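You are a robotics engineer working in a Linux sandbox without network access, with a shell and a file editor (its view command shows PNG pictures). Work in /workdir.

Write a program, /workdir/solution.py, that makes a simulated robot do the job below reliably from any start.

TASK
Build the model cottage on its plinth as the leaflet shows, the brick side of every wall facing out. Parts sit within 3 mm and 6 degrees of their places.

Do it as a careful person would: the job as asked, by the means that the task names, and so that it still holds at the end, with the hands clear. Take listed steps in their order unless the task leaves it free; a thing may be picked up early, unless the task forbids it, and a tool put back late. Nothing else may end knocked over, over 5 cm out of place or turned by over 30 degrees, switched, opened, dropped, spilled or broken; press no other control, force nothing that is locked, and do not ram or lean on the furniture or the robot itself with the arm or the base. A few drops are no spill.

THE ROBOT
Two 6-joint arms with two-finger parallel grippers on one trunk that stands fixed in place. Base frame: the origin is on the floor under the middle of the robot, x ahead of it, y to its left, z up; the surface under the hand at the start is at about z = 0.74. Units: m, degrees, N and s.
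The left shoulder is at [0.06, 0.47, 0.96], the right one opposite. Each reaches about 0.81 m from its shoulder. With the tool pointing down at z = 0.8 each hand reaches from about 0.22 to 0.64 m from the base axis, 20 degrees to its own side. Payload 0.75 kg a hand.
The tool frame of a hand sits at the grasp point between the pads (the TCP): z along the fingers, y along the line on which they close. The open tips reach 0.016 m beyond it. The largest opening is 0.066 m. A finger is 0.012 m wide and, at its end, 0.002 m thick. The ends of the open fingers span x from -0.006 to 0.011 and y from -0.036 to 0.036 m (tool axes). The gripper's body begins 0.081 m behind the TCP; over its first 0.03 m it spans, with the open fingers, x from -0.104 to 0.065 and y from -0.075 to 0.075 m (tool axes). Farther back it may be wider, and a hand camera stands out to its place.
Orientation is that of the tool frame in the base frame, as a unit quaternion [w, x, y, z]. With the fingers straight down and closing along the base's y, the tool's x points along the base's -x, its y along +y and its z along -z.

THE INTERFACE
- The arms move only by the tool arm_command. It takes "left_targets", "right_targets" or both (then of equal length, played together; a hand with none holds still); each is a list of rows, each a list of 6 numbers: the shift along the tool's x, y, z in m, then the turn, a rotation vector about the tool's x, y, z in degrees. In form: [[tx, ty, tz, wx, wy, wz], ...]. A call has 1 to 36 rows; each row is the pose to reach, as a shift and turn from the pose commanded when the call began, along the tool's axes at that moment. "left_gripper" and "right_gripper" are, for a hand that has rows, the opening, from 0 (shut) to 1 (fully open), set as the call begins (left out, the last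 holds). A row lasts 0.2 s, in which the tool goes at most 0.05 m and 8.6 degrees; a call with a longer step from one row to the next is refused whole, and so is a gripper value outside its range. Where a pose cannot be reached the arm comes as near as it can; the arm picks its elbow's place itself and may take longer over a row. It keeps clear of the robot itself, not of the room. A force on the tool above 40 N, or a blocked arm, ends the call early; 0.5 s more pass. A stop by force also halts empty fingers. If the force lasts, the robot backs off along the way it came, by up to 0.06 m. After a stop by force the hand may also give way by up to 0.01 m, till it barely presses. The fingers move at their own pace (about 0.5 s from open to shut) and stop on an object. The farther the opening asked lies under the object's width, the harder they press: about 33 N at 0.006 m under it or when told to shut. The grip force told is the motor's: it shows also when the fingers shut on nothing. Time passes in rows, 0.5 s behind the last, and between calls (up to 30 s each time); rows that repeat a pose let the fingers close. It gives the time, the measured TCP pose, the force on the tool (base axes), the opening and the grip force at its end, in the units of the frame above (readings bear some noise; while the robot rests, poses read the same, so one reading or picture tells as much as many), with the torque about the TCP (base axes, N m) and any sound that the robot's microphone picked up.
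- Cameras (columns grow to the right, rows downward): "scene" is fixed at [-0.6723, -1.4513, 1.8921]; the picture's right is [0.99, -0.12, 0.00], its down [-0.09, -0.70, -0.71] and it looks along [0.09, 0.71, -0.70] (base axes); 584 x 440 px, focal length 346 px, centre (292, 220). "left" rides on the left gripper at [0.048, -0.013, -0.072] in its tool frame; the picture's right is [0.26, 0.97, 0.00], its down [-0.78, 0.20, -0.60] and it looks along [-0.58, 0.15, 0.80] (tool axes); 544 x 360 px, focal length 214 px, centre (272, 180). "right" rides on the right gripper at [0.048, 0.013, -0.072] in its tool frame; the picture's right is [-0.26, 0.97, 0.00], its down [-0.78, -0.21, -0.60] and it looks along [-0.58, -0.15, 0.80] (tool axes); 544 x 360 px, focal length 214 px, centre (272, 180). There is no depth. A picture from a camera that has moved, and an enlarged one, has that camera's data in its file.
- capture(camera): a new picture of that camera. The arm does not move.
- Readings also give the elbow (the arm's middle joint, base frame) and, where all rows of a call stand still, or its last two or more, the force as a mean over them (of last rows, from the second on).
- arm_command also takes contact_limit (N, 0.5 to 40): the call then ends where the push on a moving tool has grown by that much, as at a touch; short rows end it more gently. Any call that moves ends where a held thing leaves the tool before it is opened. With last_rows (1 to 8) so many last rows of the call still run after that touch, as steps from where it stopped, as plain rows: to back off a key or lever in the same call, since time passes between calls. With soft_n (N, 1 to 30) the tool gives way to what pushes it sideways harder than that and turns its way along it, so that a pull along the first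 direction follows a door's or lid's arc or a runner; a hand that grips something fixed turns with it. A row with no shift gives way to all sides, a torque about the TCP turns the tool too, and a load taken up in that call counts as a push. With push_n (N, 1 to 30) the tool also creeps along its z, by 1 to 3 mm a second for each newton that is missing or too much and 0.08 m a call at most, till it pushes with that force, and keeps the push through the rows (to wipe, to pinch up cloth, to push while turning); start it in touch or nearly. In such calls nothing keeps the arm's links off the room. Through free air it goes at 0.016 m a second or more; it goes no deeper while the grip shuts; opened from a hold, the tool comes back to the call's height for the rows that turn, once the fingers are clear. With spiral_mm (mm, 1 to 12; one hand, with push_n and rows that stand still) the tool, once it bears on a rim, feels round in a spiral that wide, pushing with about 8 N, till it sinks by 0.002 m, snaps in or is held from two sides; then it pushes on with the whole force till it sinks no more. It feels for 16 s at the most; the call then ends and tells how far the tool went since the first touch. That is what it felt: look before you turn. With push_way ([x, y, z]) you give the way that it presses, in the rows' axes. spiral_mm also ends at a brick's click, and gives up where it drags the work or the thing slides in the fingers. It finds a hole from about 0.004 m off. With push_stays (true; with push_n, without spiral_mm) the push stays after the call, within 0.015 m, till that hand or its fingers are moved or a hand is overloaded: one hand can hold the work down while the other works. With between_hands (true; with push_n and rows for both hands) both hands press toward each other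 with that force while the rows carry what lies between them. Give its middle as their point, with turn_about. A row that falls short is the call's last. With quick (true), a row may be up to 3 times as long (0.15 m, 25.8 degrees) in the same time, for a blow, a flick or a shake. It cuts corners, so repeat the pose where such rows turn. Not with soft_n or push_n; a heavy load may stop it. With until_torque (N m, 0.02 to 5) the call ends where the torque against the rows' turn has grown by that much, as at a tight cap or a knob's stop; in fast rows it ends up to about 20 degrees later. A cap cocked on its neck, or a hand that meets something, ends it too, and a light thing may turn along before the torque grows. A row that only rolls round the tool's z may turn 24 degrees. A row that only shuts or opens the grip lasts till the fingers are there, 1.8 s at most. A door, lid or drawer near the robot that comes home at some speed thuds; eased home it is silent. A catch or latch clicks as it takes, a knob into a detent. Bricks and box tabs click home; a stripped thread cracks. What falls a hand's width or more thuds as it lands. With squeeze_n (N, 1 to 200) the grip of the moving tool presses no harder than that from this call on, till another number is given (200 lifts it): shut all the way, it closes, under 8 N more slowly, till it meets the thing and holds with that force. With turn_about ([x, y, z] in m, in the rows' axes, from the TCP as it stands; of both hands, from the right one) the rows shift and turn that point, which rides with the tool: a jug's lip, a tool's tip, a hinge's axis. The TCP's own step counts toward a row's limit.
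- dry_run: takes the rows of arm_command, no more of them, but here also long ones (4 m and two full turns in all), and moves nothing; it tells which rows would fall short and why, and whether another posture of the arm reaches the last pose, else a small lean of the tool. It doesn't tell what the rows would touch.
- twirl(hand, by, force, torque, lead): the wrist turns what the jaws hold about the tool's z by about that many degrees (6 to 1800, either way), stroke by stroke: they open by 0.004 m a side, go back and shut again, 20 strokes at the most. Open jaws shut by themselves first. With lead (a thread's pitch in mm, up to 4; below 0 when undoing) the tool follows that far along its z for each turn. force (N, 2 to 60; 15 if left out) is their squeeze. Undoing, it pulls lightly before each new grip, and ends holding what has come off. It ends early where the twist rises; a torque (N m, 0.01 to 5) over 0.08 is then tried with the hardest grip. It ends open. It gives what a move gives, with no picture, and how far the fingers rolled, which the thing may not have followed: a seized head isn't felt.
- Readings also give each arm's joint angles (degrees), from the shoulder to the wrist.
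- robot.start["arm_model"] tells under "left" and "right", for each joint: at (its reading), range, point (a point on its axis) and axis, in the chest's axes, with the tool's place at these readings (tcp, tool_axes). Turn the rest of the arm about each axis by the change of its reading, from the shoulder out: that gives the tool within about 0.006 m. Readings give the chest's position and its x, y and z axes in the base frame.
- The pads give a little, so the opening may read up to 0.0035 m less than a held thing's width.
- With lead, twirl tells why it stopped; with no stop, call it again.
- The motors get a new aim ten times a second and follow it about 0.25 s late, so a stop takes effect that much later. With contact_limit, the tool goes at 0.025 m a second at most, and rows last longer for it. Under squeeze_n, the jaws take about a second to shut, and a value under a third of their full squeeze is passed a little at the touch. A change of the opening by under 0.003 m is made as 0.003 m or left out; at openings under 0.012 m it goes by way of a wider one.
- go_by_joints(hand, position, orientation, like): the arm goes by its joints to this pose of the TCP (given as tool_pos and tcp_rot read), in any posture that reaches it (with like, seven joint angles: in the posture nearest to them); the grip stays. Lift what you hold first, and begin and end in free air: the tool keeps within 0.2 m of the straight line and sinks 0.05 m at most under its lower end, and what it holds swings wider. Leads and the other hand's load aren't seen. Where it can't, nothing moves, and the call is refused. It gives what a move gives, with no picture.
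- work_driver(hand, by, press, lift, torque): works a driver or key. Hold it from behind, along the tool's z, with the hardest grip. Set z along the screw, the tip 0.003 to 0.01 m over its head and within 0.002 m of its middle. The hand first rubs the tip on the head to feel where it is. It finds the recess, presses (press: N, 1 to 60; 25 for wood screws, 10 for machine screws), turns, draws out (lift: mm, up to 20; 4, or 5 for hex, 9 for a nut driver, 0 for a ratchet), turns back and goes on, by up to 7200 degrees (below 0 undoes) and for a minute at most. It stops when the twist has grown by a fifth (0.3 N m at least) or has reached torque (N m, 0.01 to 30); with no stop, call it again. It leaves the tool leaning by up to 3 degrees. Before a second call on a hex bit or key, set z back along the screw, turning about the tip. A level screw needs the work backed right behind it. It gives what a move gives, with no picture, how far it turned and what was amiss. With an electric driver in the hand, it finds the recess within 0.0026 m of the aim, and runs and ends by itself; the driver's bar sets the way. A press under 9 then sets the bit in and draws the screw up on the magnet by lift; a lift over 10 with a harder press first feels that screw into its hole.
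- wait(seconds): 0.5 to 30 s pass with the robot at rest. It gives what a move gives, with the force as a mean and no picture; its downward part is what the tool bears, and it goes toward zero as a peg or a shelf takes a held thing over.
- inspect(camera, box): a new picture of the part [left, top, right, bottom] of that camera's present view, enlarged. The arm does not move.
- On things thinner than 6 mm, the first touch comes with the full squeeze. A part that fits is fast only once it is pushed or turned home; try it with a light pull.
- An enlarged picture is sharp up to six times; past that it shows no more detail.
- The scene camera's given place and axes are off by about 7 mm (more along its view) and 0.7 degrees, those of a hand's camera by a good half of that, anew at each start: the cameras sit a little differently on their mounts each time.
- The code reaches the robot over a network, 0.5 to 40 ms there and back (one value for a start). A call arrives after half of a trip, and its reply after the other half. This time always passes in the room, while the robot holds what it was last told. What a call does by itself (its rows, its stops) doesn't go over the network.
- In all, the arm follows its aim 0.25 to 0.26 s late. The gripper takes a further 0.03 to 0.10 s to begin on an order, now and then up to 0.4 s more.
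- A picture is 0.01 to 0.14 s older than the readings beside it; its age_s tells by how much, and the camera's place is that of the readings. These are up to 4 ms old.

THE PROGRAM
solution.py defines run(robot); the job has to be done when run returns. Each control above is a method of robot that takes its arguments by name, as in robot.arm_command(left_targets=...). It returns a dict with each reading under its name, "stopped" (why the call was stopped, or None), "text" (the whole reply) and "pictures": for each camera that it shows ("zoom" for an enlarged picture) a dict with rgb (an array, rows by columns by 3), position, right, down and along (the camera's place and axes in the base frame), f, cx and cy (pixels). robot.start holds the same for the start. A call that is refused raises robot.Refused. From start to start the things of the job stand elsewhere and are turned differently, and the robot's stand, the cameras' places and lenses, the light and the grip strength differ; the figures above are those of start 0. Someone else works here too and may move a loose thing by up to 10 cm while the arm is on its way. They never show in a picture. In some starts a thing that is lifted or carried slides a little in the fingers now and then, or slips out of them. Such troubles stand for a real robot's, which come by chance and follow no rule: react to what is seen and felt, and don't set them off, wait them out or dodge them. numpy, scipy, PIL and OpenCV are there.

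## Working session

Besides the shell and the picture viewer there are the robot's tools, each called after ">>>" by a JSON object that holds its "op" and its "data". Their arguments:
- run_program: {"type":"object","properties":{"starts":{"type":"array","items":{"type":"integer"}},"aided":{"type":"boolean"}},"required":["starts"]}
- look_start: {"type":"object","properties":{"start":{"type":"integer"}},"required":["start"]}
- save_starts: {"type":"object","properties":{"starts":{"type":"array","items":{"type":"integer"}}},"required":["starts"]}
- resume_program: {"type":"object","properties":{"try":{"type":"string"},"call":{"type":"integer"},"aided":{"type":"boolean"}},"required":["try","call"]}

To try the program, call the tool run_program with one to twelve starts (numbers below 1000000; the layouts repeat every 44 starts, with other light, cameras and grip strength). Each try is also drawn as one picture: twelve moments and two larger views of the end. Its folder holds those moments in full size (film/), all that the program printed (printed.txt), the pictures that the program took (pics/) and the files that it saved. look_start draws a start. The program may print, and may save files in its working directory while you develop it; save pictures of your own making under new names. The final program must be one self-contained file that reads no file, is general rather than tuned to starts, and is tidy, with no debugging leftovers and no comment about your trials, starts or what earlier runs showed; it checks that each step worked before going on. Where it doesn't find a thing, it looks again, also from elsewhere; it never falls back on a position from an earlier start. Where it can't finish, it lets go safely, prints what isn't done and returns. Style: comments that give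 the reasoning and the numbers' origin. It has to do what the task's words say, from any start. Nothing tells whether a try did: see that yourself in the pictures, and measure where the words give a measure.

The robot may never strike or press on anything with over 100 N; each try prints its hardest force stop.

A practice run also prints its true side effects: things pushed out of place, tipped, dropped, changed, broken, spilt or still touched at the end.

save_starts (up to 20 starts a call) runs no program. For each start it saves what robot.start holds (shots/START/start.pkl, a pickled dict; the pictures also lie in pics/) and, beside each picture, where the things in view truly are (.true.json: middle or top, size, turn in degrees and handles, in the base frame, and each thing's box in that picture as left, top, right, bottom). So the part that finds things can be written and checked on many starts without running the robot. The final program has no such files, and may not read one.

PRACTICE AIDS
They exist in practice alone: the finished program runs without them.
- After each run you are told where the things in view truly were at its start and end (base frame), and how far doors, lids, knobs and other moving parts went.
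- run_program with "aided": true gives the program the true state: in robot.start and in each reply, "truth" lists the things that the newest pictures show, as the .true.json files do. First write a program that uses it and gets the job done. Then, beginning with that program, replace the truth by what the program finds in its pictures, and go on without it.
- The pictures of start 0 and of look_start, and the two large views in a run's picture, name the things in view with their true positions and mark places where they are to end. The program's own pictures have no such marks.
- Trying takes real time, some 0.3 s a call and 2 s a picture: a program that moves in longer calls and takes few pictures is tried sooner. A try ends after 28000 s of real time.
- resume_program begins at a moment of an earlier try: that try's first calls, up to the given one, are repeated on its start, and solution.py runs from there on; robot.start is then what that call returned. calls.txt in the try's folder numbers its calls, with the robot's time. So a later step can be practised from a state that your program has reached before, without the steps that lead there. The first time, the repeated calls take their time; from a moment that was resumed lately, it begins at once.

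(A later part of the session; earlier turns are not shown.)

```bash
cd /workdir; cat src/d_fit.py src/e_kinematics.py
```

```text
from b_shape import *  # DEV

# ----------------------------------------------------------------------------
# Fitting poses to the edges in pictures
# ----------------------------------------------------------------------------
HAND_SLACK = spread(0.4, 2)     # what calibration leaves of a hand's error
SEEN, SURE = 0.48, 0.58         # a right fit mostly has more support than these; one in a false hollow lies between


class View:
    """A picture, the frame (a key of the fit's poses) that its camera rides on, the pose of that
    frame as the arm told it, and the shape of the hand in it."""

    def __init__(self, picture, frame, tool, mount, hand):
        self.frame, self.tool, self.mount, self.hand = frame, tool, mount, hand
        self.slack = HAND_SLACK
        self.rgb = np.asarray(picture["rgb"])
        self.f = picture["f"]
        self.centre = np.array([picture["cx"], picture["cy"]]) - 0.5    # pixel middles count
        self.size = np.array(self.rgb.shape[1::-1])
        # Logarithms make contrasts independent of the light; the floor keeps grain in the dark down.
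        floor = 4 + 0.08 * float(self.rgb.mean())
        self.log = np.log(cv2.GaussianBlur(self.rgb.astype(np.float32), (0, 0), 0.7) + floor)

    def kept(self):
        """Gives the picture a frame of its own, so that the arm may move on."""
        self.frame = id(self)
        return self

    def camera(self, poses):
        return poses[self.frame] @ self.mount

    def project(self, camera, points):
        local = (points - camera[:3, 3]) @ camera[:3, :3]
        depth = np.maximum(local[..., 2], 1e-3)
        return local[..., :2] * (self.f / depth)[..., None] + self.centre, depth

    def inside(self, pixels, border=3):
        return ((pixels > border) & (pixels < self.size - 1 - border)).all(-1)

    def rays(self, step):
        """Sight lines of depth 1 through the middles of blocks of pixels (camera's axes)."""
        blocks = np.dstack(np.meshgrid(*(np.arange(n // step) for n in self.size)))
        return np.dstack([((blocks + 0.5) * step - 0.5 - self.centre) / self.f, np.ones(blocks.shape[:2])])

    def open(self):
        """Which pixels the hand leaves free."""
        rays = self.rays(4)
        free = unhidden(self.mount[:3, 3], apply(self.mount, rays.reshape(-1, 3)), [("hand", self.hand, np.eye(4))], 1.5 * MM)
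        return cv2.resize(free.reshape(rays.shape[:2]).astype(np.float32), tuple(self.size)) > 0.9

    def gradient(self, camera, points, normals):
        """How a point's picture moves along its normal when the point moves (px per m)."""
        local = (points - camera[:3, 3]) @ camera[:3, :3]
        slope = -(normals * local[:, :2]).sum(1) / local[:, 2]
        return (np.c_[normals, slope] * (self.f / local[:, 2])[:, None]) @ camera[:3, :3].T


def unhidden(eyes, points, bodies, grow, owner=None):
    """Which points none of the bodies [(name, shape, pose)] hides. They count as grown by so
    much, as their places are unsure; not so the one that the points lie on."""
    free = np.ones(len(points), bool)
    for name, shape, T in bodies if len(points) else ():
        back = inv(T)
        local_eyes, local = apply(back, eyes), apply(back, points)
        if shape.bounds.entry(local_eyes, local, max(grow, 0)).min() < 1 or shape.bounds.near(local_eyes):
            for solid in shape.solids:
                free &= solid.entry(local_eyes, local, -0.4 * MM if name == owner else grow) == 1
    return free


def edge_points(shape, eye, sharpness):
    """The edge points that face an eye (shape's axes): place, way, marked side, tone; and their worth,
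    which is less along a foreshortened edge. Fine edges count where a millimetre on their face covers
    enough of the picture (`sharpness`: focal length). Any first few of the points are a fair sample."""
    E = shape.edges
    distance = np.linalg.norm(eye - E[:, 0], axis=1)
    sight = (eye - E[:, 0]) / distance[:, None]
    facing = np.maximum((sight * E[:, 4]).sum(1), (sight * E[:, 5]).sum(1))
    flat = (E[:, 4] == E[:, 5]).all(1)
    across = np.abs((cross(sight, E[:, 1]) * E[:, 2]).sum(1))
    keep = facing > np.where(flat, 0.15, 0.0)      # a pattern seen at under 9 degrees is a blur
    keep &= ~shape.fine | (sharpness * across * MM / distance > 0.5)
    keep &= ~shape.fine | (E[:, 3] != BRICKIER).any(1) | (across > 0.45)     # aslant, bricks hide their joints
    found, kept, fine = [E[:, :4]], [keep], [shape.fine]
    for z, radius, slope in shape.rounds:      # the outline of bodies turned about z
        c = (radius + slope * (eye[2] - z)) / max(np.hypot(eye[0], eye[1]), 1e-6)
        for sign in (-1, 1):
            angle = np.arctan2(eye[1], eye[0]) + sign * np.arccos(np.clip(c, -1, 1))
            out = np.c_[np.cos(angle), np.sin(angle), 0 * angle]
            found.append(np.stack([out * radius[:, None] + z[:, None] * EZ, unit(out * slope + EZ), -out, 0 * out], 1))
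            kept, fine = kept + [np.abs(c) < 0.95], fine + [np.zeros(len(c), bool)]
    E, keep, fine = map(np.concatenate, (found, kept, fine))
    worth = np.maximum(np.linalg.norm(cross(unit(eye - E[:, 0]), E[:, 1]), axis=1), 0.3) * np.where(fine, 0.7, 1)
    order = np.argsort(np.arange(len(E)) * 0.618034 % 1 * (1 + fine))
    return E[order[keep[order]]], worth[order[keep[order]]]


class Trace:
    """The edge points of one thing in one view, and the contrast across each of them."""

    def __init__(self, view, name, bodies, poses, most, fine):
        self.view, self.name = view, name
        camera, T = view.camera(poses), poses[name]
        E, worth = edge_points(bodies[name], apply(inv(T), camera[:3, 3]), view.f * fine)
        points = apply(T, E[:, 0])
        chosen = np.flatnonzero(view.inside(view.project(camera, points)[0]))[:3 * most]
        about = [(n, shape, poses[n]) for n, shape in {**bodies, view.frame: view.hand}.items() if shape]
        chosen = chosen[unhidden(camera[:3, 3], points[chosen], about, 1.2 * MM, name)][:most]
        self.E, self.worth = E[chosen], worth[chosen]

    def lay(self, poses):
        """Pixels of the points, and the unit normals there toward the marked side."""
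        view, T = self.view, poses[self.name]
        camera = view.camera(poses)
        pixels, ahead, aside = (view.project(camera, apply(T, self.E[:, 0] + d))[0]
                                for d in (0, self.E[:, 1] * 1e-4, self.E[:, 2] * 1e-4))
        normals = unit(ahead - pixels)[:, ::-1] * [1, -1]
        return pixels, normals * np.where((normals * (aside - pixels)).sum(1) < 0, -1, 1)[:, None]

    def measure(self, poses, reach):
        """Reads the contrast along every normal, `reach` pixels each way, and finds its peaks."""
        self.pixels, self.normals = self.lay(poses)
        steps = np.arange(-reach - 2, reach + 3)
        line = self.pixels[:, None] + steps[:, None] * self.normals[:, None]
        along = (self.normals[:, ::-1] * [1, -1])[:, None]
        profile = sum(cv2.remap(self.view.log, (line + k * along).astype(np.float32), None, cv2.INTER_LINEAR,
                                borderMode=cv2.BORDER_REPLICATE) for k in (-1.5, 0, 1.5)) / 3
        change = profile[:, 2:] - profile[:, :-2]
        tone = self.E[:, 3]
        known = tone.any(1)[:, None]
        contrast = np.where(known, np.einsum("nsc,nc->ns", change, tone), 0.7 * np.linalg.norm(change, axis=2))
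        before, here, after = contrast[:, :-2], contrast[:, 1:-1], contrast[:, 2:]
        peak = (here >= before) & (here > after) & (here > 0.025)
        self.offsets = steps[2:-2] + np.where(peak, 0.5 * (before - after), 0) / np.where(
            peak, before + after - 2 * here, -1)
        # Strength saturates, so that a faint edge in the shade counts nearly like one in the sun;
        # a ripple beside a much stronger edge counts less.
        strongest = cv2.dilate(np.abs(here).astype(np.float32), np.ones((1, 7), np.uint8))
        self.strength = np.where(peak, here / (np.abs(here) + 0.06 + 0.25 * strongest) / 0.8, 0) * self.worth[:, None]

    def best_edges(self, moved, width):
        """For points that have moved so far along their normals (one row of them each): the way
        to the best edge within about `width` pixels, and its weight."""
        gaps = self.offsets[:, None] - moved[:, :, None]
        votes = self.strength[:, None] / (1 + (gaps / width) ** 2) ** 2
        best = votes.argmax(2)[:, :, None]
        return [np.take_along_axis(w, best, 2)[:, :, 0] for w in (gaps, votes)]

    def pull(self, poses, width):
        """The points, their pixels per metre, the ways to their edges and the weights of these."""
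        view = self.view
        camera = view.camera(poses)
        points = apply(poses[self.name], self.E[:, 0])
        moved = ((view.project(camera, points)[0] - self.pixels) * self.normals).sum(1)
        gap, weight = self.best_edges(moved[:, None], width)
        return points, view.gradient(camera, points, self.normals), gap[:, 0], weight[:, 0]


def skew(v):
    return np.array([[0, -v[2], v[1]], [v[2], 0, -v[0]], [-v[1], v[0], 0]])


def variance(gradient, width):
    """Neighbouring points err alike, so each counts as good to a pixel and 0.25 mm only."""
    return max(1.0, width / 2) ** 2 + (gradient ** 2).sum(1) * (0.25 * MM) ** 2


class Prior(typing.NamedTuple):
    """What is known beforehand: a frame's `pivot` (a pose in it) has about the pose `mean` in the
    `parent` frame, or in the base frame; `slack` gives six deviations along the pivot's axes."""
    mean: np.ndarray
    slack: np.ndarray
    parent: object = None
    pivot: np.ndarray = np.eye(4)


class Fit:
    """Gauss-Newton fit of the poses of hands and things to pictures and to priors (name -> Prior).
    A frame without a prior stays where it is. bodies: name -> shape."""

    def __init__(self, views, poses, priors, bodies, traced, most=250):
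        self.views, self.poses, self.priors, self.bodies = views, dict(poses), priors, bodies
        self.traced, self.most = traced, most
        self.slot = {name: slice(6 * i, 6 * i + 6) for i, name in enumerate(priors)}
        self.traces, self.cov = [], None

    def branch(self):
        twin = copy.copy(self)
        twin.poses, twin.traces = dict(self.poses), [copy.copy(trace) for trace in self.traces]
        return twin

    def trace(self, fine):
        traces = (Trace(v, n, self.bodies, self.poses, self.most, fine) for v in self.views for n in self.traced)
        self.traces = [t for t in traces if len(t.E) >= 4]
        return self

    def lever(self, name, point):
        """The change at a point that rides on a frame, for a change of all the poses."""
        J = np.zeros((6, 6 * len(self.slot)))
        if name in self.slot:
            J[:, self.slot[name]] = np.eye(6)
            J[3:, self.slot[name]][:, :3] = -skew(point - self.poses[name][:3, 3])
        return J

    def prior_terms(self):
        """The priors as equations J change = r, in standard deviations."""
        is_at = np.array([self.poses[name] @ prior.pivot for name, prior in self.priors.items()])
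        due = np.array([self.poses.get(prior.parent, np.eye(4)) @ prior.mean for prior in self.priors.values()])
        J = np.array([self.lever(name, T[:3, 3]) - self.lever(prior.parent, T[:3, 3])
                      for (name, prior), T in zip(self.priors.items(), is_at)])
        W = np.zeros((len(J), 6, 6))
        W[:, :3, :3] = W[:, 3:, 3:] = np.swapaxes(due[:, :3, :3], 1, 2)
        W /= np.array([prior.slack for prior in self.priors.values()])[:, :, None]
        return np.concatenate(W @ J), (W @ change_to(is_at, due)[:, :, None]).ravel()

    def jacobian(self, trace, points, gradient):
        J = np.zeros((len(points), 6 * len(self.slot)))
        for frame, sign in ((trace.name, 1), (trace.view.frame, -1)):
            if frame in self.slot:
                J[:, self.slot[frame]] += sign * np.c_[cross(points - self.poses[frame][:3, 3], gradient), gradient]
        return J

    def move(self, change):
        for name, slot in self.slot.items():
            self.poses[name] = nudged(self.poses[name], change[slot])
        return self

    def settle(self, *widths):
        for width in widths:
            for trace in self.traces:
                trace.measure(self.poses, int(2 * width + 3))
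            for _ in range(3):
                J, r = self.prior_terms()
                H, g = J.T @ J, J.T @ r
                for trace in self.traces:
                    points, gradient, gap, weight = trace.pull(self.poses, width)
                    J, weight = self.jacobian(trace, points, gradient), weight / variance(gradient, width)
                    H, g = H + J.T @ (J * weight[:, None]), g + J.T @ (weight * gap)
                self.cov = np.linalg.inv(H)
                self.move(self.cov @ g)
        return self

    def leaps(self, share, scale, starts=150, count=3):
        """The best few unlike changes found by settling from many starts at once, on contrasts that are read
        but once. Each start draws a `share` of the frames anew; so do its heirs, if it has done well."""
        if not self.traces:
            return [np.zeros(6 * len(self.slot))]
        P, r = self.prior_terms()

        def redrawn(changes, share):
            anew = np.repeat(RANDOM.random((starts, len(self.slot))) < share, 6, 1) * (np.arange(starts) > 0)[:, None]
            draws = RANDOM.normal(size=changes.shape) * RANDOM.uniform(0.3, scale, (starts, 1))
            return np.linalg.solve(P, np.where(anew, draws + r, changes @ P.T).T).T

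        changes, terms = redrawn(np.zeros((starts, len(r))), share), []
        for trace in self.traces:
            points = apply(self.poses[trace.name], trace.E[:, 0])
            gradient = trace.view.gradient(trace.view.camera(self.poses), points, trace.lay(self.poses)[1])
            J = self.jacobian(trace, points, gradient)
            reach = int(min(60, np.percentile(np.abs(J @ changes.T), 98) + 5))
            trace.measure(self.poses, reach)
            steps, used = np.arange(-reach - 5, reach + 6), np.flatnonzero(J.any(0))
            tables = {width: trace.best_edges(steps + np.zeros((len(J), 1)), width) for width in (5, 2)}
            terms.append((J[:, used], used, gradient, steps, tables))
        results = []
        for _ in range(2):
            for width in (5, 5, 5, 2, 2, 2):
                misses = r - changes @ P.T
                H, g, score = P.T @ P + np.zeros((starts, 1, 1)), misses @ P, -0.5 * (misses ** 2).sum(1)
                for J, used, gradient, steps, tables in terms:
                    moved = changes[:, used] @ J.T
                    at = np.arange(len(J)), np.clip(np.rint(moved).astype(int) - steps[0], 0, len(steps) - 1)
                    gaps, votes = (table[at] for table in tables[width])
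                    weight = votes / variance(gradient, width)
                    H[:, used[:, None], used] += (weight @ (J[:, :, None] * J[:, None]).reshape(len(J), -1)).reshape(starts, len(used), -1)
                    g[:, used] += (weight * (gaps + steps[at[1]] - moved)) @ J
                    score += votes.sum(1)
                changes = changes + np.linalg.solve(H, g[:, :, None])[:, :, 0]
            results.append((changes, score))
            changes = redrawn(changes[np.argsort(-score)[np.arange(starts) % 10]], 0.4)
        changes, score = map(np.concatenate, zip(*results))
        shifts, chosen = [changes[:, used] @ J.T for J, used, *_ in terms], []
        for i in np.argsort(-score)[:starts]:
            if len(chosen) < count and all(max(np.abs(s[i] - s[k]).mean() for s in shifts) > 2.5 for k in chosen):
                chosen.append(i)
        return changes[chosen]

    def hunt(self, patience=7):
        """Parallel edges make false hollows, so this leaps from hollow to hollow while it finds a better
        one, and farther and farther while some view speaks against the first traced thing."""
        best, merit = self, -np.inf
        for k in range(patience):
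            start = best.branch().trace(fine=False)
            fit = max((start.branch().move(change).settle(3).trace(fine=True).settle(2.5, 1.5)
                       for change in start.leaps(0.5 if k else 1, 1.6 + 0.2 * k)), key=Fit.merit)
            gain = fit.merit() - merit
            best, merit = (fit, fit.merit()) if gain > 0 else (best, merit)
            if gain < 0.005 and (best.weakest(self.traced[0]) > SURE or best.support(self.traced[0])[0] < 0.8 * SEEN):
                break
        return best

    def weakest(self, name):
        """A thing's least support in the views that show a fair part of it."""
        return min([s for s, n in (self.support(name, view.frame) for view in self.views) if n >= 25], default=1)

    def votes(self, name=None, frame=None):
        """What the edge points (of one thing, in one view) are worth, what they have found, and their number."""
        traces = [t for t in self.traces if name in (None, t.name) and frame in (None, t.view.frame)]
        return (sum(t.worth.sum() for t in traces), sum(t.pull(self.poses, 1.8)[3].sum() for t in traces),
                sum(len(t.E) for t in traces))

    def merit(self):
        """The support of all things, less what the fit costs against the priors."""
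        worth, found, _ = self.votes()
        return (found - 0.5 * (self.prior_terms()[1] ** 2).sum()) / (worth + 10)

    def support(self, name, frame=None):
        """The share of a thing's edge points that lie on an edge, and how many are in sight."""
        worth, found, count = self.votes(name, frame)
        return found / max(worth, 1), count

    def doubt(self, name, other, point):
        """The largest standard deviation of one thing's place against another's, at a point."""
        J = (self.lever(name, point) - self.lever(other, point))[3:]
        return np.sqrt(np.linalg.eigvalsh(J @ self.cov @ J.T).max())
from a_geometry import *  # DEV

# ----------------------------------------------------------------------------
# The arms. Lengths are those of robot.start["arm_model"]. The left arm counts its
# three roll joints the other way round; here both count like the right one.
# ----------------------------------------------------------------------------
SIDES = ("left", "right")
SHOULDER = {"left": np.array([0.06, 0.47, 0.96]), "right": np.array([0.06, -0.47, 0.96])}
JOINT_SIGN = {"left": np.array([-1, 1, 1, -1, 1, -1]), "right": np.ones(6)}
ELBOW_OFFSET, UPPER_ARM, FOREARM, HAND = 0.05955, 0.3, 0.3, 0.19975


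def about(axis, angle):
    """Rotations about y (axis 1) or z (axis 2) for an array of angles."""
    i, j = (2, 0) if axis == 1 else (0, 1)
    R = np.zeros(np.shape(angle) + (3, 3))
    R[..., axis, axis] = 1
    R[..., i, i] = R[..., j, j] = np.cos(angle)
    R[..., j, i] = np.sin(angle)
    R[..., i, j] = -R[..., j, i]
    return R


def chain(side, q):
    """For joint angles (..., 6): the tool's pose, the joints' axes and points on them."""
    R0 = about(2, q[..., 0])
    R1 = R0 @ about(1, q[..., 1])
    R2 = R0 @ about(1, q[..., 1] + q[..., 2])
    R3 = R2 @ about(2, q[..., 3])
    R4 = R3 @ about(1, q[..., 4])
    elbow = SHOULDER[side] + R1 @ [ELBOW_OFFSET, 0, UPPER_ARM]
    wrist = elbow + FOREARM * R2[..., 2]
    tool = pose(wrist + HAND * R4[..., 2], R4 @ about(2, q[..., 5]))
    shoulder = SHOULDER[side] + 0 * elbow
    axes = np.stack([R0[..., 2], R0[..., 1], R0[..., 1], R2[..., 2], R3[..., 1], R4[..., 2]], -2)
    return tool, axes, np.stack([shoulder, shoulder, elbow, wrist, wrist, wrist], -2)


def forward(side, q):
    return chain(side, np.asarray(q))[0]


def joint_jacobian(side, q):
    tool, axes, points = chain(side, q)
    return np.c_[axes, cross(axes, tool[:3, 3] - points)].T


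def inverse(side, T):
    """Joint angles (elbow up, wrist bent forward) for tool poses; NaN where out of reach."""
    wrist = T[..., :3, 3] - HAND * T[..., :3, 2] - SHOULDER[side]
    out, up = np.hypot(wrist[..., 0], wrist[..., 1]), wrist[..., 2]
    span, link = np.hypot(out, up), np.hypot(ELBOW_OFFSET, UPPER_ARM)
    kink = np.arctan2(ELBOW_OFFSET, UPPER_ARM)
    with np.errstate(invalid="ignore"):
        bend = np.arccos((span ** 2 - link ** 2 - FOREARM ** 2) / (2 * link * FOREARM))
    lift = np.arctan2(out, up) - np.arctan2(FOREARM * np.sin(bend), link + FOREARM * np.cos(bend))
    q0, q1, q2 = np.arctan2(wrist[..., 1], wrist[..., 0]), lift - kink, bend + kink
    M = np.swapaxes(about(2, q0) @ about(1, q1 + q2), -1, -2) @ T[..., :3, :3]
    return np.stack([q0, q1, q2, np.arctan2(M[..., 1, 2], M[..., 0, 2]),
                     np.arccos(np.clip(M[..., 2, 2], -1, 1)), np.arctan2(M[..., 2, 1], -M[..., 2, 0])], -1)


def read_joints(side, reply):
    """The motors' angles. They are told to 0.1 degree only; the places of the elbow and the
    tool, told to 0.1 mm, sharpen them."""
    q = np.delete(reply[side + "_joint angles"], 2) * DEG * JOINT_SIGN[side]
    tool, axes, points = chain(side, q)
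    elbow = cross(axes, points[2] - points).T * (np.arange(6) < 2)
    A = np.r_[np.eye(6) / (0.03 * DEG), np.r_[joint_jacobian(side, q)[3:], elbow] / (0.1 * MM)]
    miss = np.r_[reply[side + "_tool_pos"] - tool[:3, 3], reply[side + "_elbow"] - points[2]]
    return q + np.linalg.lstsq(A, np.r_[np.zeros(6), miss / (0.1 * MM)], rcond=None)[0]
```

```bash
cd /workdir; cat src/f_arm.py src/g_plinth.py src/h_room.py
```

```text
from c_robot import *  # DEV
from d_fit import *  # DEV
from e_kinematics import *  # DEV
from devlog import *  # DEV

# A joint sags in step with the lever of the weight that it bears (per metre), and stops short of its
# aim by its friction, which at the shoulder also grows with that lever. The figures come from moving
# the joints to and fro all over the reach; they leave a scatter of 0.5 mm a move.
SAG = np.array([0, 2.46, 1.19, 3.87, 2.51, 0]) * DEG
FRICTION = np.array([0.14, 0.56, 0.52, 0.18, 0.30, 0.18]) * DEG
LOAD_FRICTION = np.array([0, 1.14, 0, 0, 0, 0]) * DEG
SWING = np.array([0.08, 0, 0.12, 0.2, 0.2, 0.7]) * DEG     # each moves a held part by about 0.8 mm
FULL_OPENING = 0.066
PICTURE = np.array([544, 360])


def opening_of(width):
    return int(round(width / MM))


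def camera_of(picture):
    U, _, V = np.linalg.svd(np.stack([picture["right"], picture["down"], picture["along"]], 1))
    return pose(picture["position"], U @ V)


class Arm:
    """One arm. `q` and `tool` are its true angles and pose: the readings plus the offsets found.
    `bias` is what the last look showed to be left of the error; it holds near that place only."""

    def __init__(self, robot, side):
        self.robot, self.side = robot, side
        self.offsets, self.bias = np.zeros(6), np.eye(4)
        self.take(robot.start)
        self.guess_aim()
        picture = robot.start["pictures"][side]
        self.f = picture["f"]
        self.told_mount = self.mount = inv(forward(side, self.reading)) @ camera_of(picture)

    @property
    def q(self):
        return self.reading + self.offsets

    @property
    def tool(self):
        return self.bias @ forward(self.side, self.q)

    def take(self, reply):
        self.reading = read_joints(self.side, reply)
        self.width = reply[self.side + "_width"]
        self.force = np.array(reply[self.side + "_ft_force"])

    def play(self, q):
        """The joints' sag and friction in a posture."""
        tool, axes, points = chain(self.side, q)
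        levers = cross(apply(tool, (0, 0, -0.1)) - points, axes)[:, 2]       # of the hand,
        levers[1] += 0.5 * cross(points[2] - points[1], axes[1])[2]         # and of the elbow at half its weight
        return SAG * levers, FRICTION + LOAD_FRICTION * np.abs(levers)

    def guess_aim(self):
        """Rows count from the motors' aim, which is not told: not at the start, nor after a stop."""
        self.aim, self.free_moves = self.reading - self.play(self.reading)[0], 0

    def aims(self, path, stride):
        """Aims that take the joints through `path`, each leading by its friction the way it turns."""
        here, aims, lead = self.reading, [self.aim], np.zeros(6)
        for goal in np.asarray(path) - self.offsets:
            way = goal - here
            if (lead * way < -0.1 * DEG).any():     # the motors lag, and would cut the corner
                aims += aims[-1:] * 2
            lead = np.sign(way) * (np.abs(way) > 0.05 * DEG)
            distance, angle = apart(*(forward(self.side, here + way * np.arange(k, k + 8)[:, None] / 8)
                                      for k in (0, 1)))
            rows = 8 * max(distance.max() / stride, angle.max() / min(7.5 * DEG, 200 * DEG * stride))
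            for share in np.linspace(0, 1, int(rows) + 2):      # the first only takes up the friction
                sag, friction = self.play(here + share * way)
                aim = here + share * way - sag + lead * friction
                if np.abs(aim - aims[-1]).max() > 1e-5:
                    aims.append(aim)
            here = goal
        return aims[1:] or aims

    def send(self, aims, **options):
        """Plays aims in calls of 36 rows; returns why the arm was stopped, if it was."""
        for first in range(0, len(aims), 36):
            batch = aims[first:first + 36]
            local = inv(forward(self.side, self.aim)) @ forward(self.side, np.array(batch))
            rows = np.c_[local[:, :3, 3], rotvec(local[:, :3, :3]) / DEG]
            reply = self.robot.arm_command(**{self.side + "_targets": rows.tolist()}, **options)
            self.take(reply)
            self.aim = batch[-1]
            if reply["stopped"]:
                self.guess_aim()
                return reply["stopped"]
        return None

    def follow(self, path, stride=0.03, touching=False, **options):
        """Goes through the true joint angles of `path`, `stride` metres a row at most. In free air,
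        what the turning joints leave undone tells how far the aim is misjudged; that is averaged."""
        turning = np.ptp([self.q, *path], axis=0) > 0.2 * DEG
        stopped = self.send(self.aims(path, stride), **options)
        note_move(self, path, touching, stopped)  # DEV
        if not stopped and not touching:
            self.free_moves += 1
            self.aim = self.aim + turning * (self.q - path[-1]) * max(0.3, 1 / self.free_moves)
        return stopped

    def jiggle(self, goal, size=1.0):
        """Presses on toward a posture with the shoulder while the other joints swing through their
        friction, which otherwise keeps a chamfer from guiding the hand."""
        goal = goal - self.offsets
        sag, friction = self.play(goal)
        leads = hadamard(8)[:, [1, 0, 2, 3, 5, 6]] * (friction + size * SWING)
        return self.send(list(np.repeat(np.r_[leads, [leads.mean(0)]], 2, 0) + goal - sag))

    def grip(self, opening, squeeze=200):
        return self.send([self.aim] * 2, squeeze_n=squeeze,
                         **{self.side + "_gripper": float(np.clip(opening / FULL_OPENING, 0, 1))})

    def picture(self, points=None):
        """A new picture; with `points`, enlarged so that it just holds them (six times at most)."""
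        if points is None:
            picture = self.robot.capture(camera=self.side)["pictures"][self.side]
        else:
            local = apply(inv(self.tool @ self.mount), points)
            pixels = np.clip(local[:, :2] / np.maximum(local[:, 2:], 0.02) * self.f + PICTURE / 2, 0, PICTURE)
            size = PICTURE * np.clip((np.ptp(pixels, axis=0) / PICTURE).max() * 1.1, 1 / 6, 1)
            corner = np.clip((pixels.min(0) + pixels.max(0) - size) / 2, 0, PICTURE - size)
            box = [int(round(v)) for v in np.r_[corner, corner + size]]
            picture = self.robot.inspect(camera=self.side, box=box)["pictures"]["zoom"]
        # The arm creeps at rest; the picture tells where it is now.
        now = change_to(forward(self.side, self.reading), camera_of(picture) @ inv(self.told_mount))
        J = joint_jacobian(self.side, self.reading) / spread(0.01, 0.1)[:, None]
        self.reading = self.reading + np.linalg.solve(J.T @ J + np.eye(6) / (0.1 * DEG) ** 2,
                                                      J.T @ (now / spread(0.01, 0.1)))
        return View(picture, self.side, forward(self.side, self.q), self.mount, hand_shape(self.side, opening_of(self.width)))


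def calibrate(arms, sightings, plinth):
    """Finds the joints' offsets, the cameras' mounts and the plinth's place that explain all
    sightings: (side, readings, plinth in the camera's axes, covariance). Returns the plinth's
    pose and each sighting's misfit in standard deviations."""
    scale = np.r_[np.tile(np.r_[np.full(6, 3 * DEG), spread(0.5, 4)], 2), 0.1, 0.1, 1]
    sides = np.array([SIDES.index(s[0]) for s in sightings])
    readings, seen = (np.array([s[k] for s in sightings]) for k in (1, 2))
    # Offsets and mounts explain the hand's pose to about 0.2 degree and 0.6 mm.
    whiten = np.array([np.linalg.inv(np.linalg.cholesky(s[3] + np.diag(spread(0.2, 0.6) ** 2))) for s in sightings])

    def unpack(x):
        x = x * scale
        found = [(x[12 * i:12 * i + 6], nudged(arms[side].told_mount, x[12 * i + 6:12 * i + 12]))
                 for i, side in enumerate(SIDES)]
        return found, upright(plinth[0, 3] + x[24], plinth[1, 3] + x[25], plinth[2, 3], yaw_of(plinth) + x[26])

    def misfit(x):
        found, place = unpack(x)
        cameras = np.zeros_like(seen)
        for i, (offsets, mount) in enumerate(found):
            cameras[sides == i] = forward(SIDES[i], readings[sides == i] + offsets) @ mount
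        return np.r_[(whiten @ change_to(place, cameras @ seen)[:, :, None]).ravel(), x]

    rough = least_squares(misfit, np.zeros(27), max_nfev=6)
    result = least_squares(misfit, rough.x, loss="soft_l1", f_scale=2.0, max_nfev=15)
    found, place = unpack(result.x)
    for side, (offsets, mount) in zip(SIDES, found):
        arms[side].offsets, arms[side].mount = offsets, mount
    return place, np.sqrt((result.fun[:-27].reshape(-1, 6) ** 2).mean(1))
from f_arm import *  # DEV
from c_kit import *  # DEV

# ----------------------------------------------------------------------------
# First guesses for the flat things, from top views of the table in 4 mm cells. They are
# correlated in warmth (red against blue) and brightness, which needs no knowledge of the light.
# ----------------------------------------------------------------------------
CELL = 4


def plinth_template():
    """A warm floor and path in cold cobbles, and dark holes."""
    x, y = np.meshgrid(np.arange(-102, 103, CELL), np.arange(-84, 85, CELL))
    hole = within(x, y, HOLES)
    return np.dstack([np.where(within(x, y, [FLOOR]), 1, 0.5 * within(x, y, [PATH])) * ~hole + 0.4 * hole, -0.8 * hole])


def board_template(board):
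    """Warm wood with a margin of the cold table; on one board the colder roof."""
    x, y = np.meshgrid(np.arange(-152, 153, CELL), np.arange(-172, 173, CELL))
    roof = within(x, y, [((-106, 66), (-8, 128))]) * (board == "roof board")
    return np.dstack([within(x, y, [((-125, 125), (-145, 145))]) - 1.3 * roof, 0 * x])


def matches(views, template, middles, yaws, brightness):
    """The best pose for each middle of a search field 0.8 m wide and each yaw, best first."""
    template, n, pictures, found = template.astype(np.float32), 200, [], []
    for view in views:
        picture = np.dstack([view.log[..., 0] - view.log[..., 2], brightness * view.log.mean(2)])
        pictures.append((picture - picture[view.open].mean(0)) * view.open[..., None])
    cells = np.dstack([*np.meshgrid(*[np.arange(n) - n / 2] * 2), np.zeros((n, n))]) * CELL * MM
    for middle, yaw in itertools.product(middles, yaws):
        T, scores = upright(*middle, yaw), 0
        for view, picture in zip(views, pictures):
            pixels = view.project(view.tool @ view.mount, apply(T, cells))[0].astype(np.float32)
            top = cv2.remap(picture, pixels, None, cv2.INTER_LINEAR) + RANDOM.normal(0, 0.03, (n, n, 2)).astype(np.float32)
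            scores = scores + cv2.matchTemplate(top, template, cv2.TM_CCOEFF_NORMED)
        _, score, _, at = cv2.minMaxLoc(scores)
        found.append((score, T @ upright(*(np.array(at) + (np.array(template.shape[1::-1]) - 1 - n) / 2) * CELL * MM, 0)))
    return [T for _, T in sorted(found, key=lambda f: -f[0])]


def plinth_guesses(view):
    """An uncalibrated camera may be 6 degrees off, which makes the plinth look a tenth larger or smaller."""
    middles = [(0.47, 0, PLINTH_TOP + z) for z in (-0.03, 0, 0.03)]
    return matches([view], plinth_template(), middles, np.arange(0, 360, 6) * DEG, 0.5)[:6]


def sight_plinth(view, guess, slack):
    """Fits the plinth to one picture, first without the cobbles, whose pattern repeats."""
    fit = Fit([view], {view.frame: view.tool, "plinth": guess}, {"plinth": Prior(guess, slack)},
              {"plinth": SHAPES["plinth"]}, ["plinth"], 600)
    return fit.trace(fine=False).settle(10, 7, 5, 3, 2).trace(fine=True).settle(2.5, 1.5, 1.5)
from f_arm import *  # DEV

# ----------------------------------------------------------------------------
# Moving about without touching anything
# ----------------------------------------------------------------------------
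OTHER = dict(zip(SIDES, SIDES[::-1]))
DOWN = np.diag([-1.0, 1, -1])
# The joints' ranges less a margin. The elbow stays bent by 15 degrees, as a stretched arm
# is hard to steer, and the wrist by 18, as its two roll joints would line up.
LOWEST = np.array([-110, -60, 26, -168, 18, -168]) * DEG
HIGHEST = np.array([110, 66, 150, 168, 121, 168]) * DEG
EFFORT = np.array([1.5, 1.5, 1.2, 0.6, 0.6, 0.35])      # how much a joint's turning counts in a way's length
HOME = {side: inverse(side, pose((0.24, y, 1.10), DOWN)) for side, y in zip(SIDES, (0.5, -0.5))}


class Trouble(Exception):
    """A step did not work; the message says what was seen or felt."""


def allowed(Q):
    """Within the ranges; the bulky side of the hand must not fold back against the forearm."""
    folded = Q[..., 4] + 22 * DEG * np.maximum(0, -np.cos(Q[..., 5])) > HIGHEST[4]
    return ((Q > LOWEST) & (Q < HIGHEST)).all(-1) & ~folded


def strain(Q):
    """A cost for postures near full stretch, a straight wrist or the ends of the ranges."""
    room = np.minimum(Q - LOWEST, HIGHEST - Q) / (np.array([10, 10, 22, 60, 20, 20]) * DEG)
    return (np.clip(1 - room, 0, 1) ** 2).sum(-1)


class Room:
    """The arms, and the things as far as they are known."""

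    def __init__(self, robot):
        self.robot = robot
        self.arms = {side: Arm(robot, side) for side in SIDES}
        self.shapes = {"surroundings": SURROUNDINGS}
        self.places = {"surroundings": np.eye(4)}       # things at rest
        self.bases = {}                                 # name -> the board or plinth that it rests on
        self.built = {}                                 # name -> its place on the plinth
        self.lost = dict.fromkeys(NAMES)                # name -> where it was last, if it has been seen
        self.held = {}                                  # side -> (name, pose in the tool)
        self.widths = {}                                # side -> the opening read when it was gripped
        self.setbacks = 0                               # troubles since the last part went in

    def imagined(self):
        """A copy, to try out a guess in."""
        twin = copy.copy(self)
        twin.__dict__.update({key: dict(value) for key, value in vars(self).items() if isinstance(value, dict)})
        return twin

    def holder(self, name):
        return next((side for side in self.held if self.held[side][0] == name), None)

    def pose_of(self, name):
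        side = self.holder(name)
        return self.arms[side].tool @ self.held[side][1] if side else self.places[name]

    def links(self, side, Q, width):
        """An arm's bodies at many postures: [(name, shape, poses)]."""
        tool, axes, points = chain(side, Q)
        y, z = axes[..., 2, :], axes[..., 3, :]
        return [(side, hand_shape(side, opening_of(width)), tool),
                (side + " forearm", FOREARM_SHAPE, pose(points[..., 2, :], np.stack([cross(y, z), y, z], -1)))]

    def bodies(self, sides=SIDES, without=()):
        """All that is there now, with the given arms and their loads: [(name, shape, pose)]."""
        found = [(name, self.shapes[name], T) for name, T in self.places.items()]
        for side in sides:
            arm = self.arms[side]
            found += [(name, shape, arm.bias @ T) for name, shape, T in self.links(side, arm.q, arm.width)]
            if side in self.held:
                name, grasp = self.held[side]
                found.append((name, self.shapes[name], arm.tool @ grasp))
        return [body for body in found if body[0] not in without]

    def gaps(self, side, Q, others, width=None, load=None, cap=0.025):
        """How clear an arm, with a load (shape, pose in the tool), stays of other bodies."""
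        moving = self.links(side, Q, self.arms[side].width if width is None else width)
        if load:
            moving.append((None, load[0], moving[0][2] @ load[1]))
        return clearance(solids_of(moving), solids_of(others), cap)

    def load(self, side):
        if side in self.held:
            return self.shapes[self.held[side][0]], self.held[side][1]
        return None

    def route(self, side, goal, margin):
        """Via points from here to a posture, or None: the shortest way through a net of likely
        postures, whose links are checked only when a way uses them."""
        start, others, load = self.arms[side].q, self.bodies([OTHER[side]]), self.load(side)
        ends = np.array([start, goal])
        tools, end_gaps = forward(side, ends), np.maximum(self.gaps(side, ends, others, load=load), 0)
        nodes = [ends, [HOME[side]]]
        for d in (0.04, 0.09, 0.16):
            nodes += [inverse(side, shifted(tools, EZ * d)), inverse(side, tools @ pose(-EZ * d)),
                      ends - np.array([0, 2.2 * d, 0, 0, 0, 0]), ends + np.array([0, -4 * d, 2.5 * d, 0, 0, 0])]
        nodes = np.concatenate(nodes)
        likely = nodes[np.isfinite(nodes).all(1)]
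        a, b = likely[RANDOM.integers(len(likely), size=(2, 70))]
        nodes = np.r_[likely, a + (b - a) * RANDOM.random((70, 6)) + RANDOM.normal(size=(70, 6)) * 6 * DEG]

        def clear(Q):
            # Close to the ends the way need not be clearer than they are.
            away = np.linalg.norm(forward(side, Q)[:, None, :3, 3] - tools[:, :3, 3], axis=2)
            need = np.minimum(margin, (end_gaps - 1.5 * MM + 0.15 * away).min(1))
            return (self.gaps(side, Q, others, load=load, cap=margin) >= need) | (need < 0)

        nodes = nodes[(np.arange(len(nodes)) < 2) | allowed(nodes) & clear(nodes)]
        costs = np.linalg.norm((nodes[:, None] - nodes) * EFFORT, axis=2) + 0.2
        checked = set()
        for _ in range(200):
            total, previous = dijkstra(costs, indices=0, return_predecessors=True)
            if not np.isfinite(total[1]):
                break
            way = [1]
            while way[0]:
                way.insert(0, previous[way[0]])
            for i, k in set(zip(way, way[1:])) - checked:
                share = np.linspace(0, 1, int(costs[i, k] / 0.025))[:, None]     # about every centimetre
                if not clear(nodes[i] + share * (nodes[k] - nodes[i])).all():
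                    costs[i, k] = costs[k, i] = 0
                    break
                checked.add((i, k))
            else:
                return nodes[way[1:]]
        return None

    def go(self, side, goal):
        """Brings an arm to a posture, sending the other one home if it is in the way."""
        other = OTHER[side]
        if not (self.visit(side, goal) or self.visit(other, HOME[other]) and self.visit(side, goal)
                or self.visit(side, goal, margin=0.007)):
            raise Trouble(f"no free way for the {side} arm")

    def go_home(self):
        for side in sorted(SIDES, key=lambda side: -self.arms[side].tool[2, 3]):
            self.go(side, HOME[side])

    def visit(self, side, posture, margin=0.016):
        """Brings an arm to a posture if the way is free as things stand, and tells whether it was."""
        if np.abs(self.arms[side].q - posture).max() < 0.01:
            return True
        way = self.route(side, posture, margin)
        if way is not None:
            self.arms[side].bias = np.eye(4)
            self.follow(side, way)
        return way is not None

    def follow(self, side, path, stride=None, **options):
        stopped = self.arms[side].follow(path, stride or (0.025 if side in self.held else 0.04), **options)
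        self.check_load(side)
        if stopped:
            raise Trouble(f"the {side} arm was stopped: {stopped}")

    def line(self, side, goals):
        """The postures along straight ways of the tool from pose to pose."""
        corners, way = inv(self.arms[side].bias) @ [self.arms[side].tool, *goals], []
        for a, b in zip(corners, corners[1:]):
            distance, angle = apart(a, b)
            n = int(max(distance / 0.03, angle / (8 * DEG))) + 1
            way.extend(nudged(a, change_to(a, b) * np.arange(1, n + 1)[:, None] / n))
        path = inverse(side, np.array(way))
        if not ((path > LOWEST - 9 * DEG) & (path < HIGHEST + 4 * DEG)).all():
            raise Trouble(f"a straight move is out of the {side} arm's reach")
        return path

    def slide(self, side, *goals, stride=0.012, touching=False):
        self.follow(side, self.line(side, goals), stride, touching=touching)

    def feel(self, side, *goals, stride=0.005):
        """A slow straight move that may end on something. Friction alone changes the force reading by up to 15 N."""
        stopped = self.arms[side].follow(self.line(side, goals), stride, touching=True, contact_limit=20)
        self.check_load(side)
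        return stopped

    def check_load(self, side):
        """The thinnest part, the door, reads 3.7 mm between the pads."""
        if side in self.held:
            name, width = self.held[side][0], self.arms[side].width
            change, self.widths[side] = width - self.widths[side], width
            if width < 2 * MM:
                grasp = self.held.pop(side)[1]
                if not self.holder(name):
                    self.lost[name] = self.arms[side].tool @ grasp
                raise Trouble(f"the {name} has left the {side} hand")
            if abs(change) > 2 * MM:
                raise Trouble(f"the {name} has shifted in the {side} hand")

    def viewpoints(self, side, points, distance, others, elevation=(25, 90), count=250, margin=0.02):
        """Free postures that aim the camera at points, their cameras, and which points each one sees."""
        arm, n = self.arms[side], 30 * count
        bearing, roll = RANDOM.uniform(-np.pi, np.pi, (2, n))
        R = about(2, bearing) @ about(1, np.pi / 2 + RANDOM.uniform(*elevation, n) * DEG) @ about(2, roll)
        # The fingers leave the picture free from the tool's z axis to 25 degrees beside it.
        turn = R @ about(1, 12 * DEG)
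        eyes = (points.min(0) + points.max(0)) / 2 - RANDOM.uniform(*distance, (n, 1)) * R[:, :, 2]
        Q = inverse(side, pose(eyes - turn @ arm.mount[:3, 3], turn))
        Q = Q[allowed(Q) & (np.abs(Q[:, 3]) < 100 * DEG)][:2 * count]
        Q = Q[self.gaps(side, Q, others, load=self.load(side), cap=margin) >= margin][:count]
        return Q, forward(side, Q) @ arm.mount, self.visible(side, Q, points, real(others))

    def visible(self, side, Q, points, others):
        """For each posture, which of the points are in the picture and not hidden."""
        arm, tools = self.arms[side], forward(side, Q)
        local = (points - tools[:, None, :3, 3]) @ tools[:, :3, :3]
        seen = (local - arm.mount[:3, 3]) @ arm.mount[:3, :3]
        free = (np.abs(seen[..., :2]) * arm.f < seen[..., 2:] * (PICTURE / 2 - 6)).all(2)
        own = [(side, hand_shape(side, opening_of(arm.width)), np.eye(4))]
        own += [("load", *self.load(side))] if side in self.held else []
        free[free] = unhidden(arm.mount[:3, 3], local[free], own, 2 * MM)
        view, point = np.nonzero(free)
        free[free] = unhidden((tools @ arm.mount)[view, :3, 3], points[point], others, -0.5 * MM)
        return free


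def real(bodies):
    """Without the margins that are only kept clear of."""
    return [body for body in bodies if body[0] not in ("surroundings", "outskirts", "unknown")]


def solids_of(bodies):
    return [(solid, T) for _, shape, T in bodies for solid in shape.solids]
```

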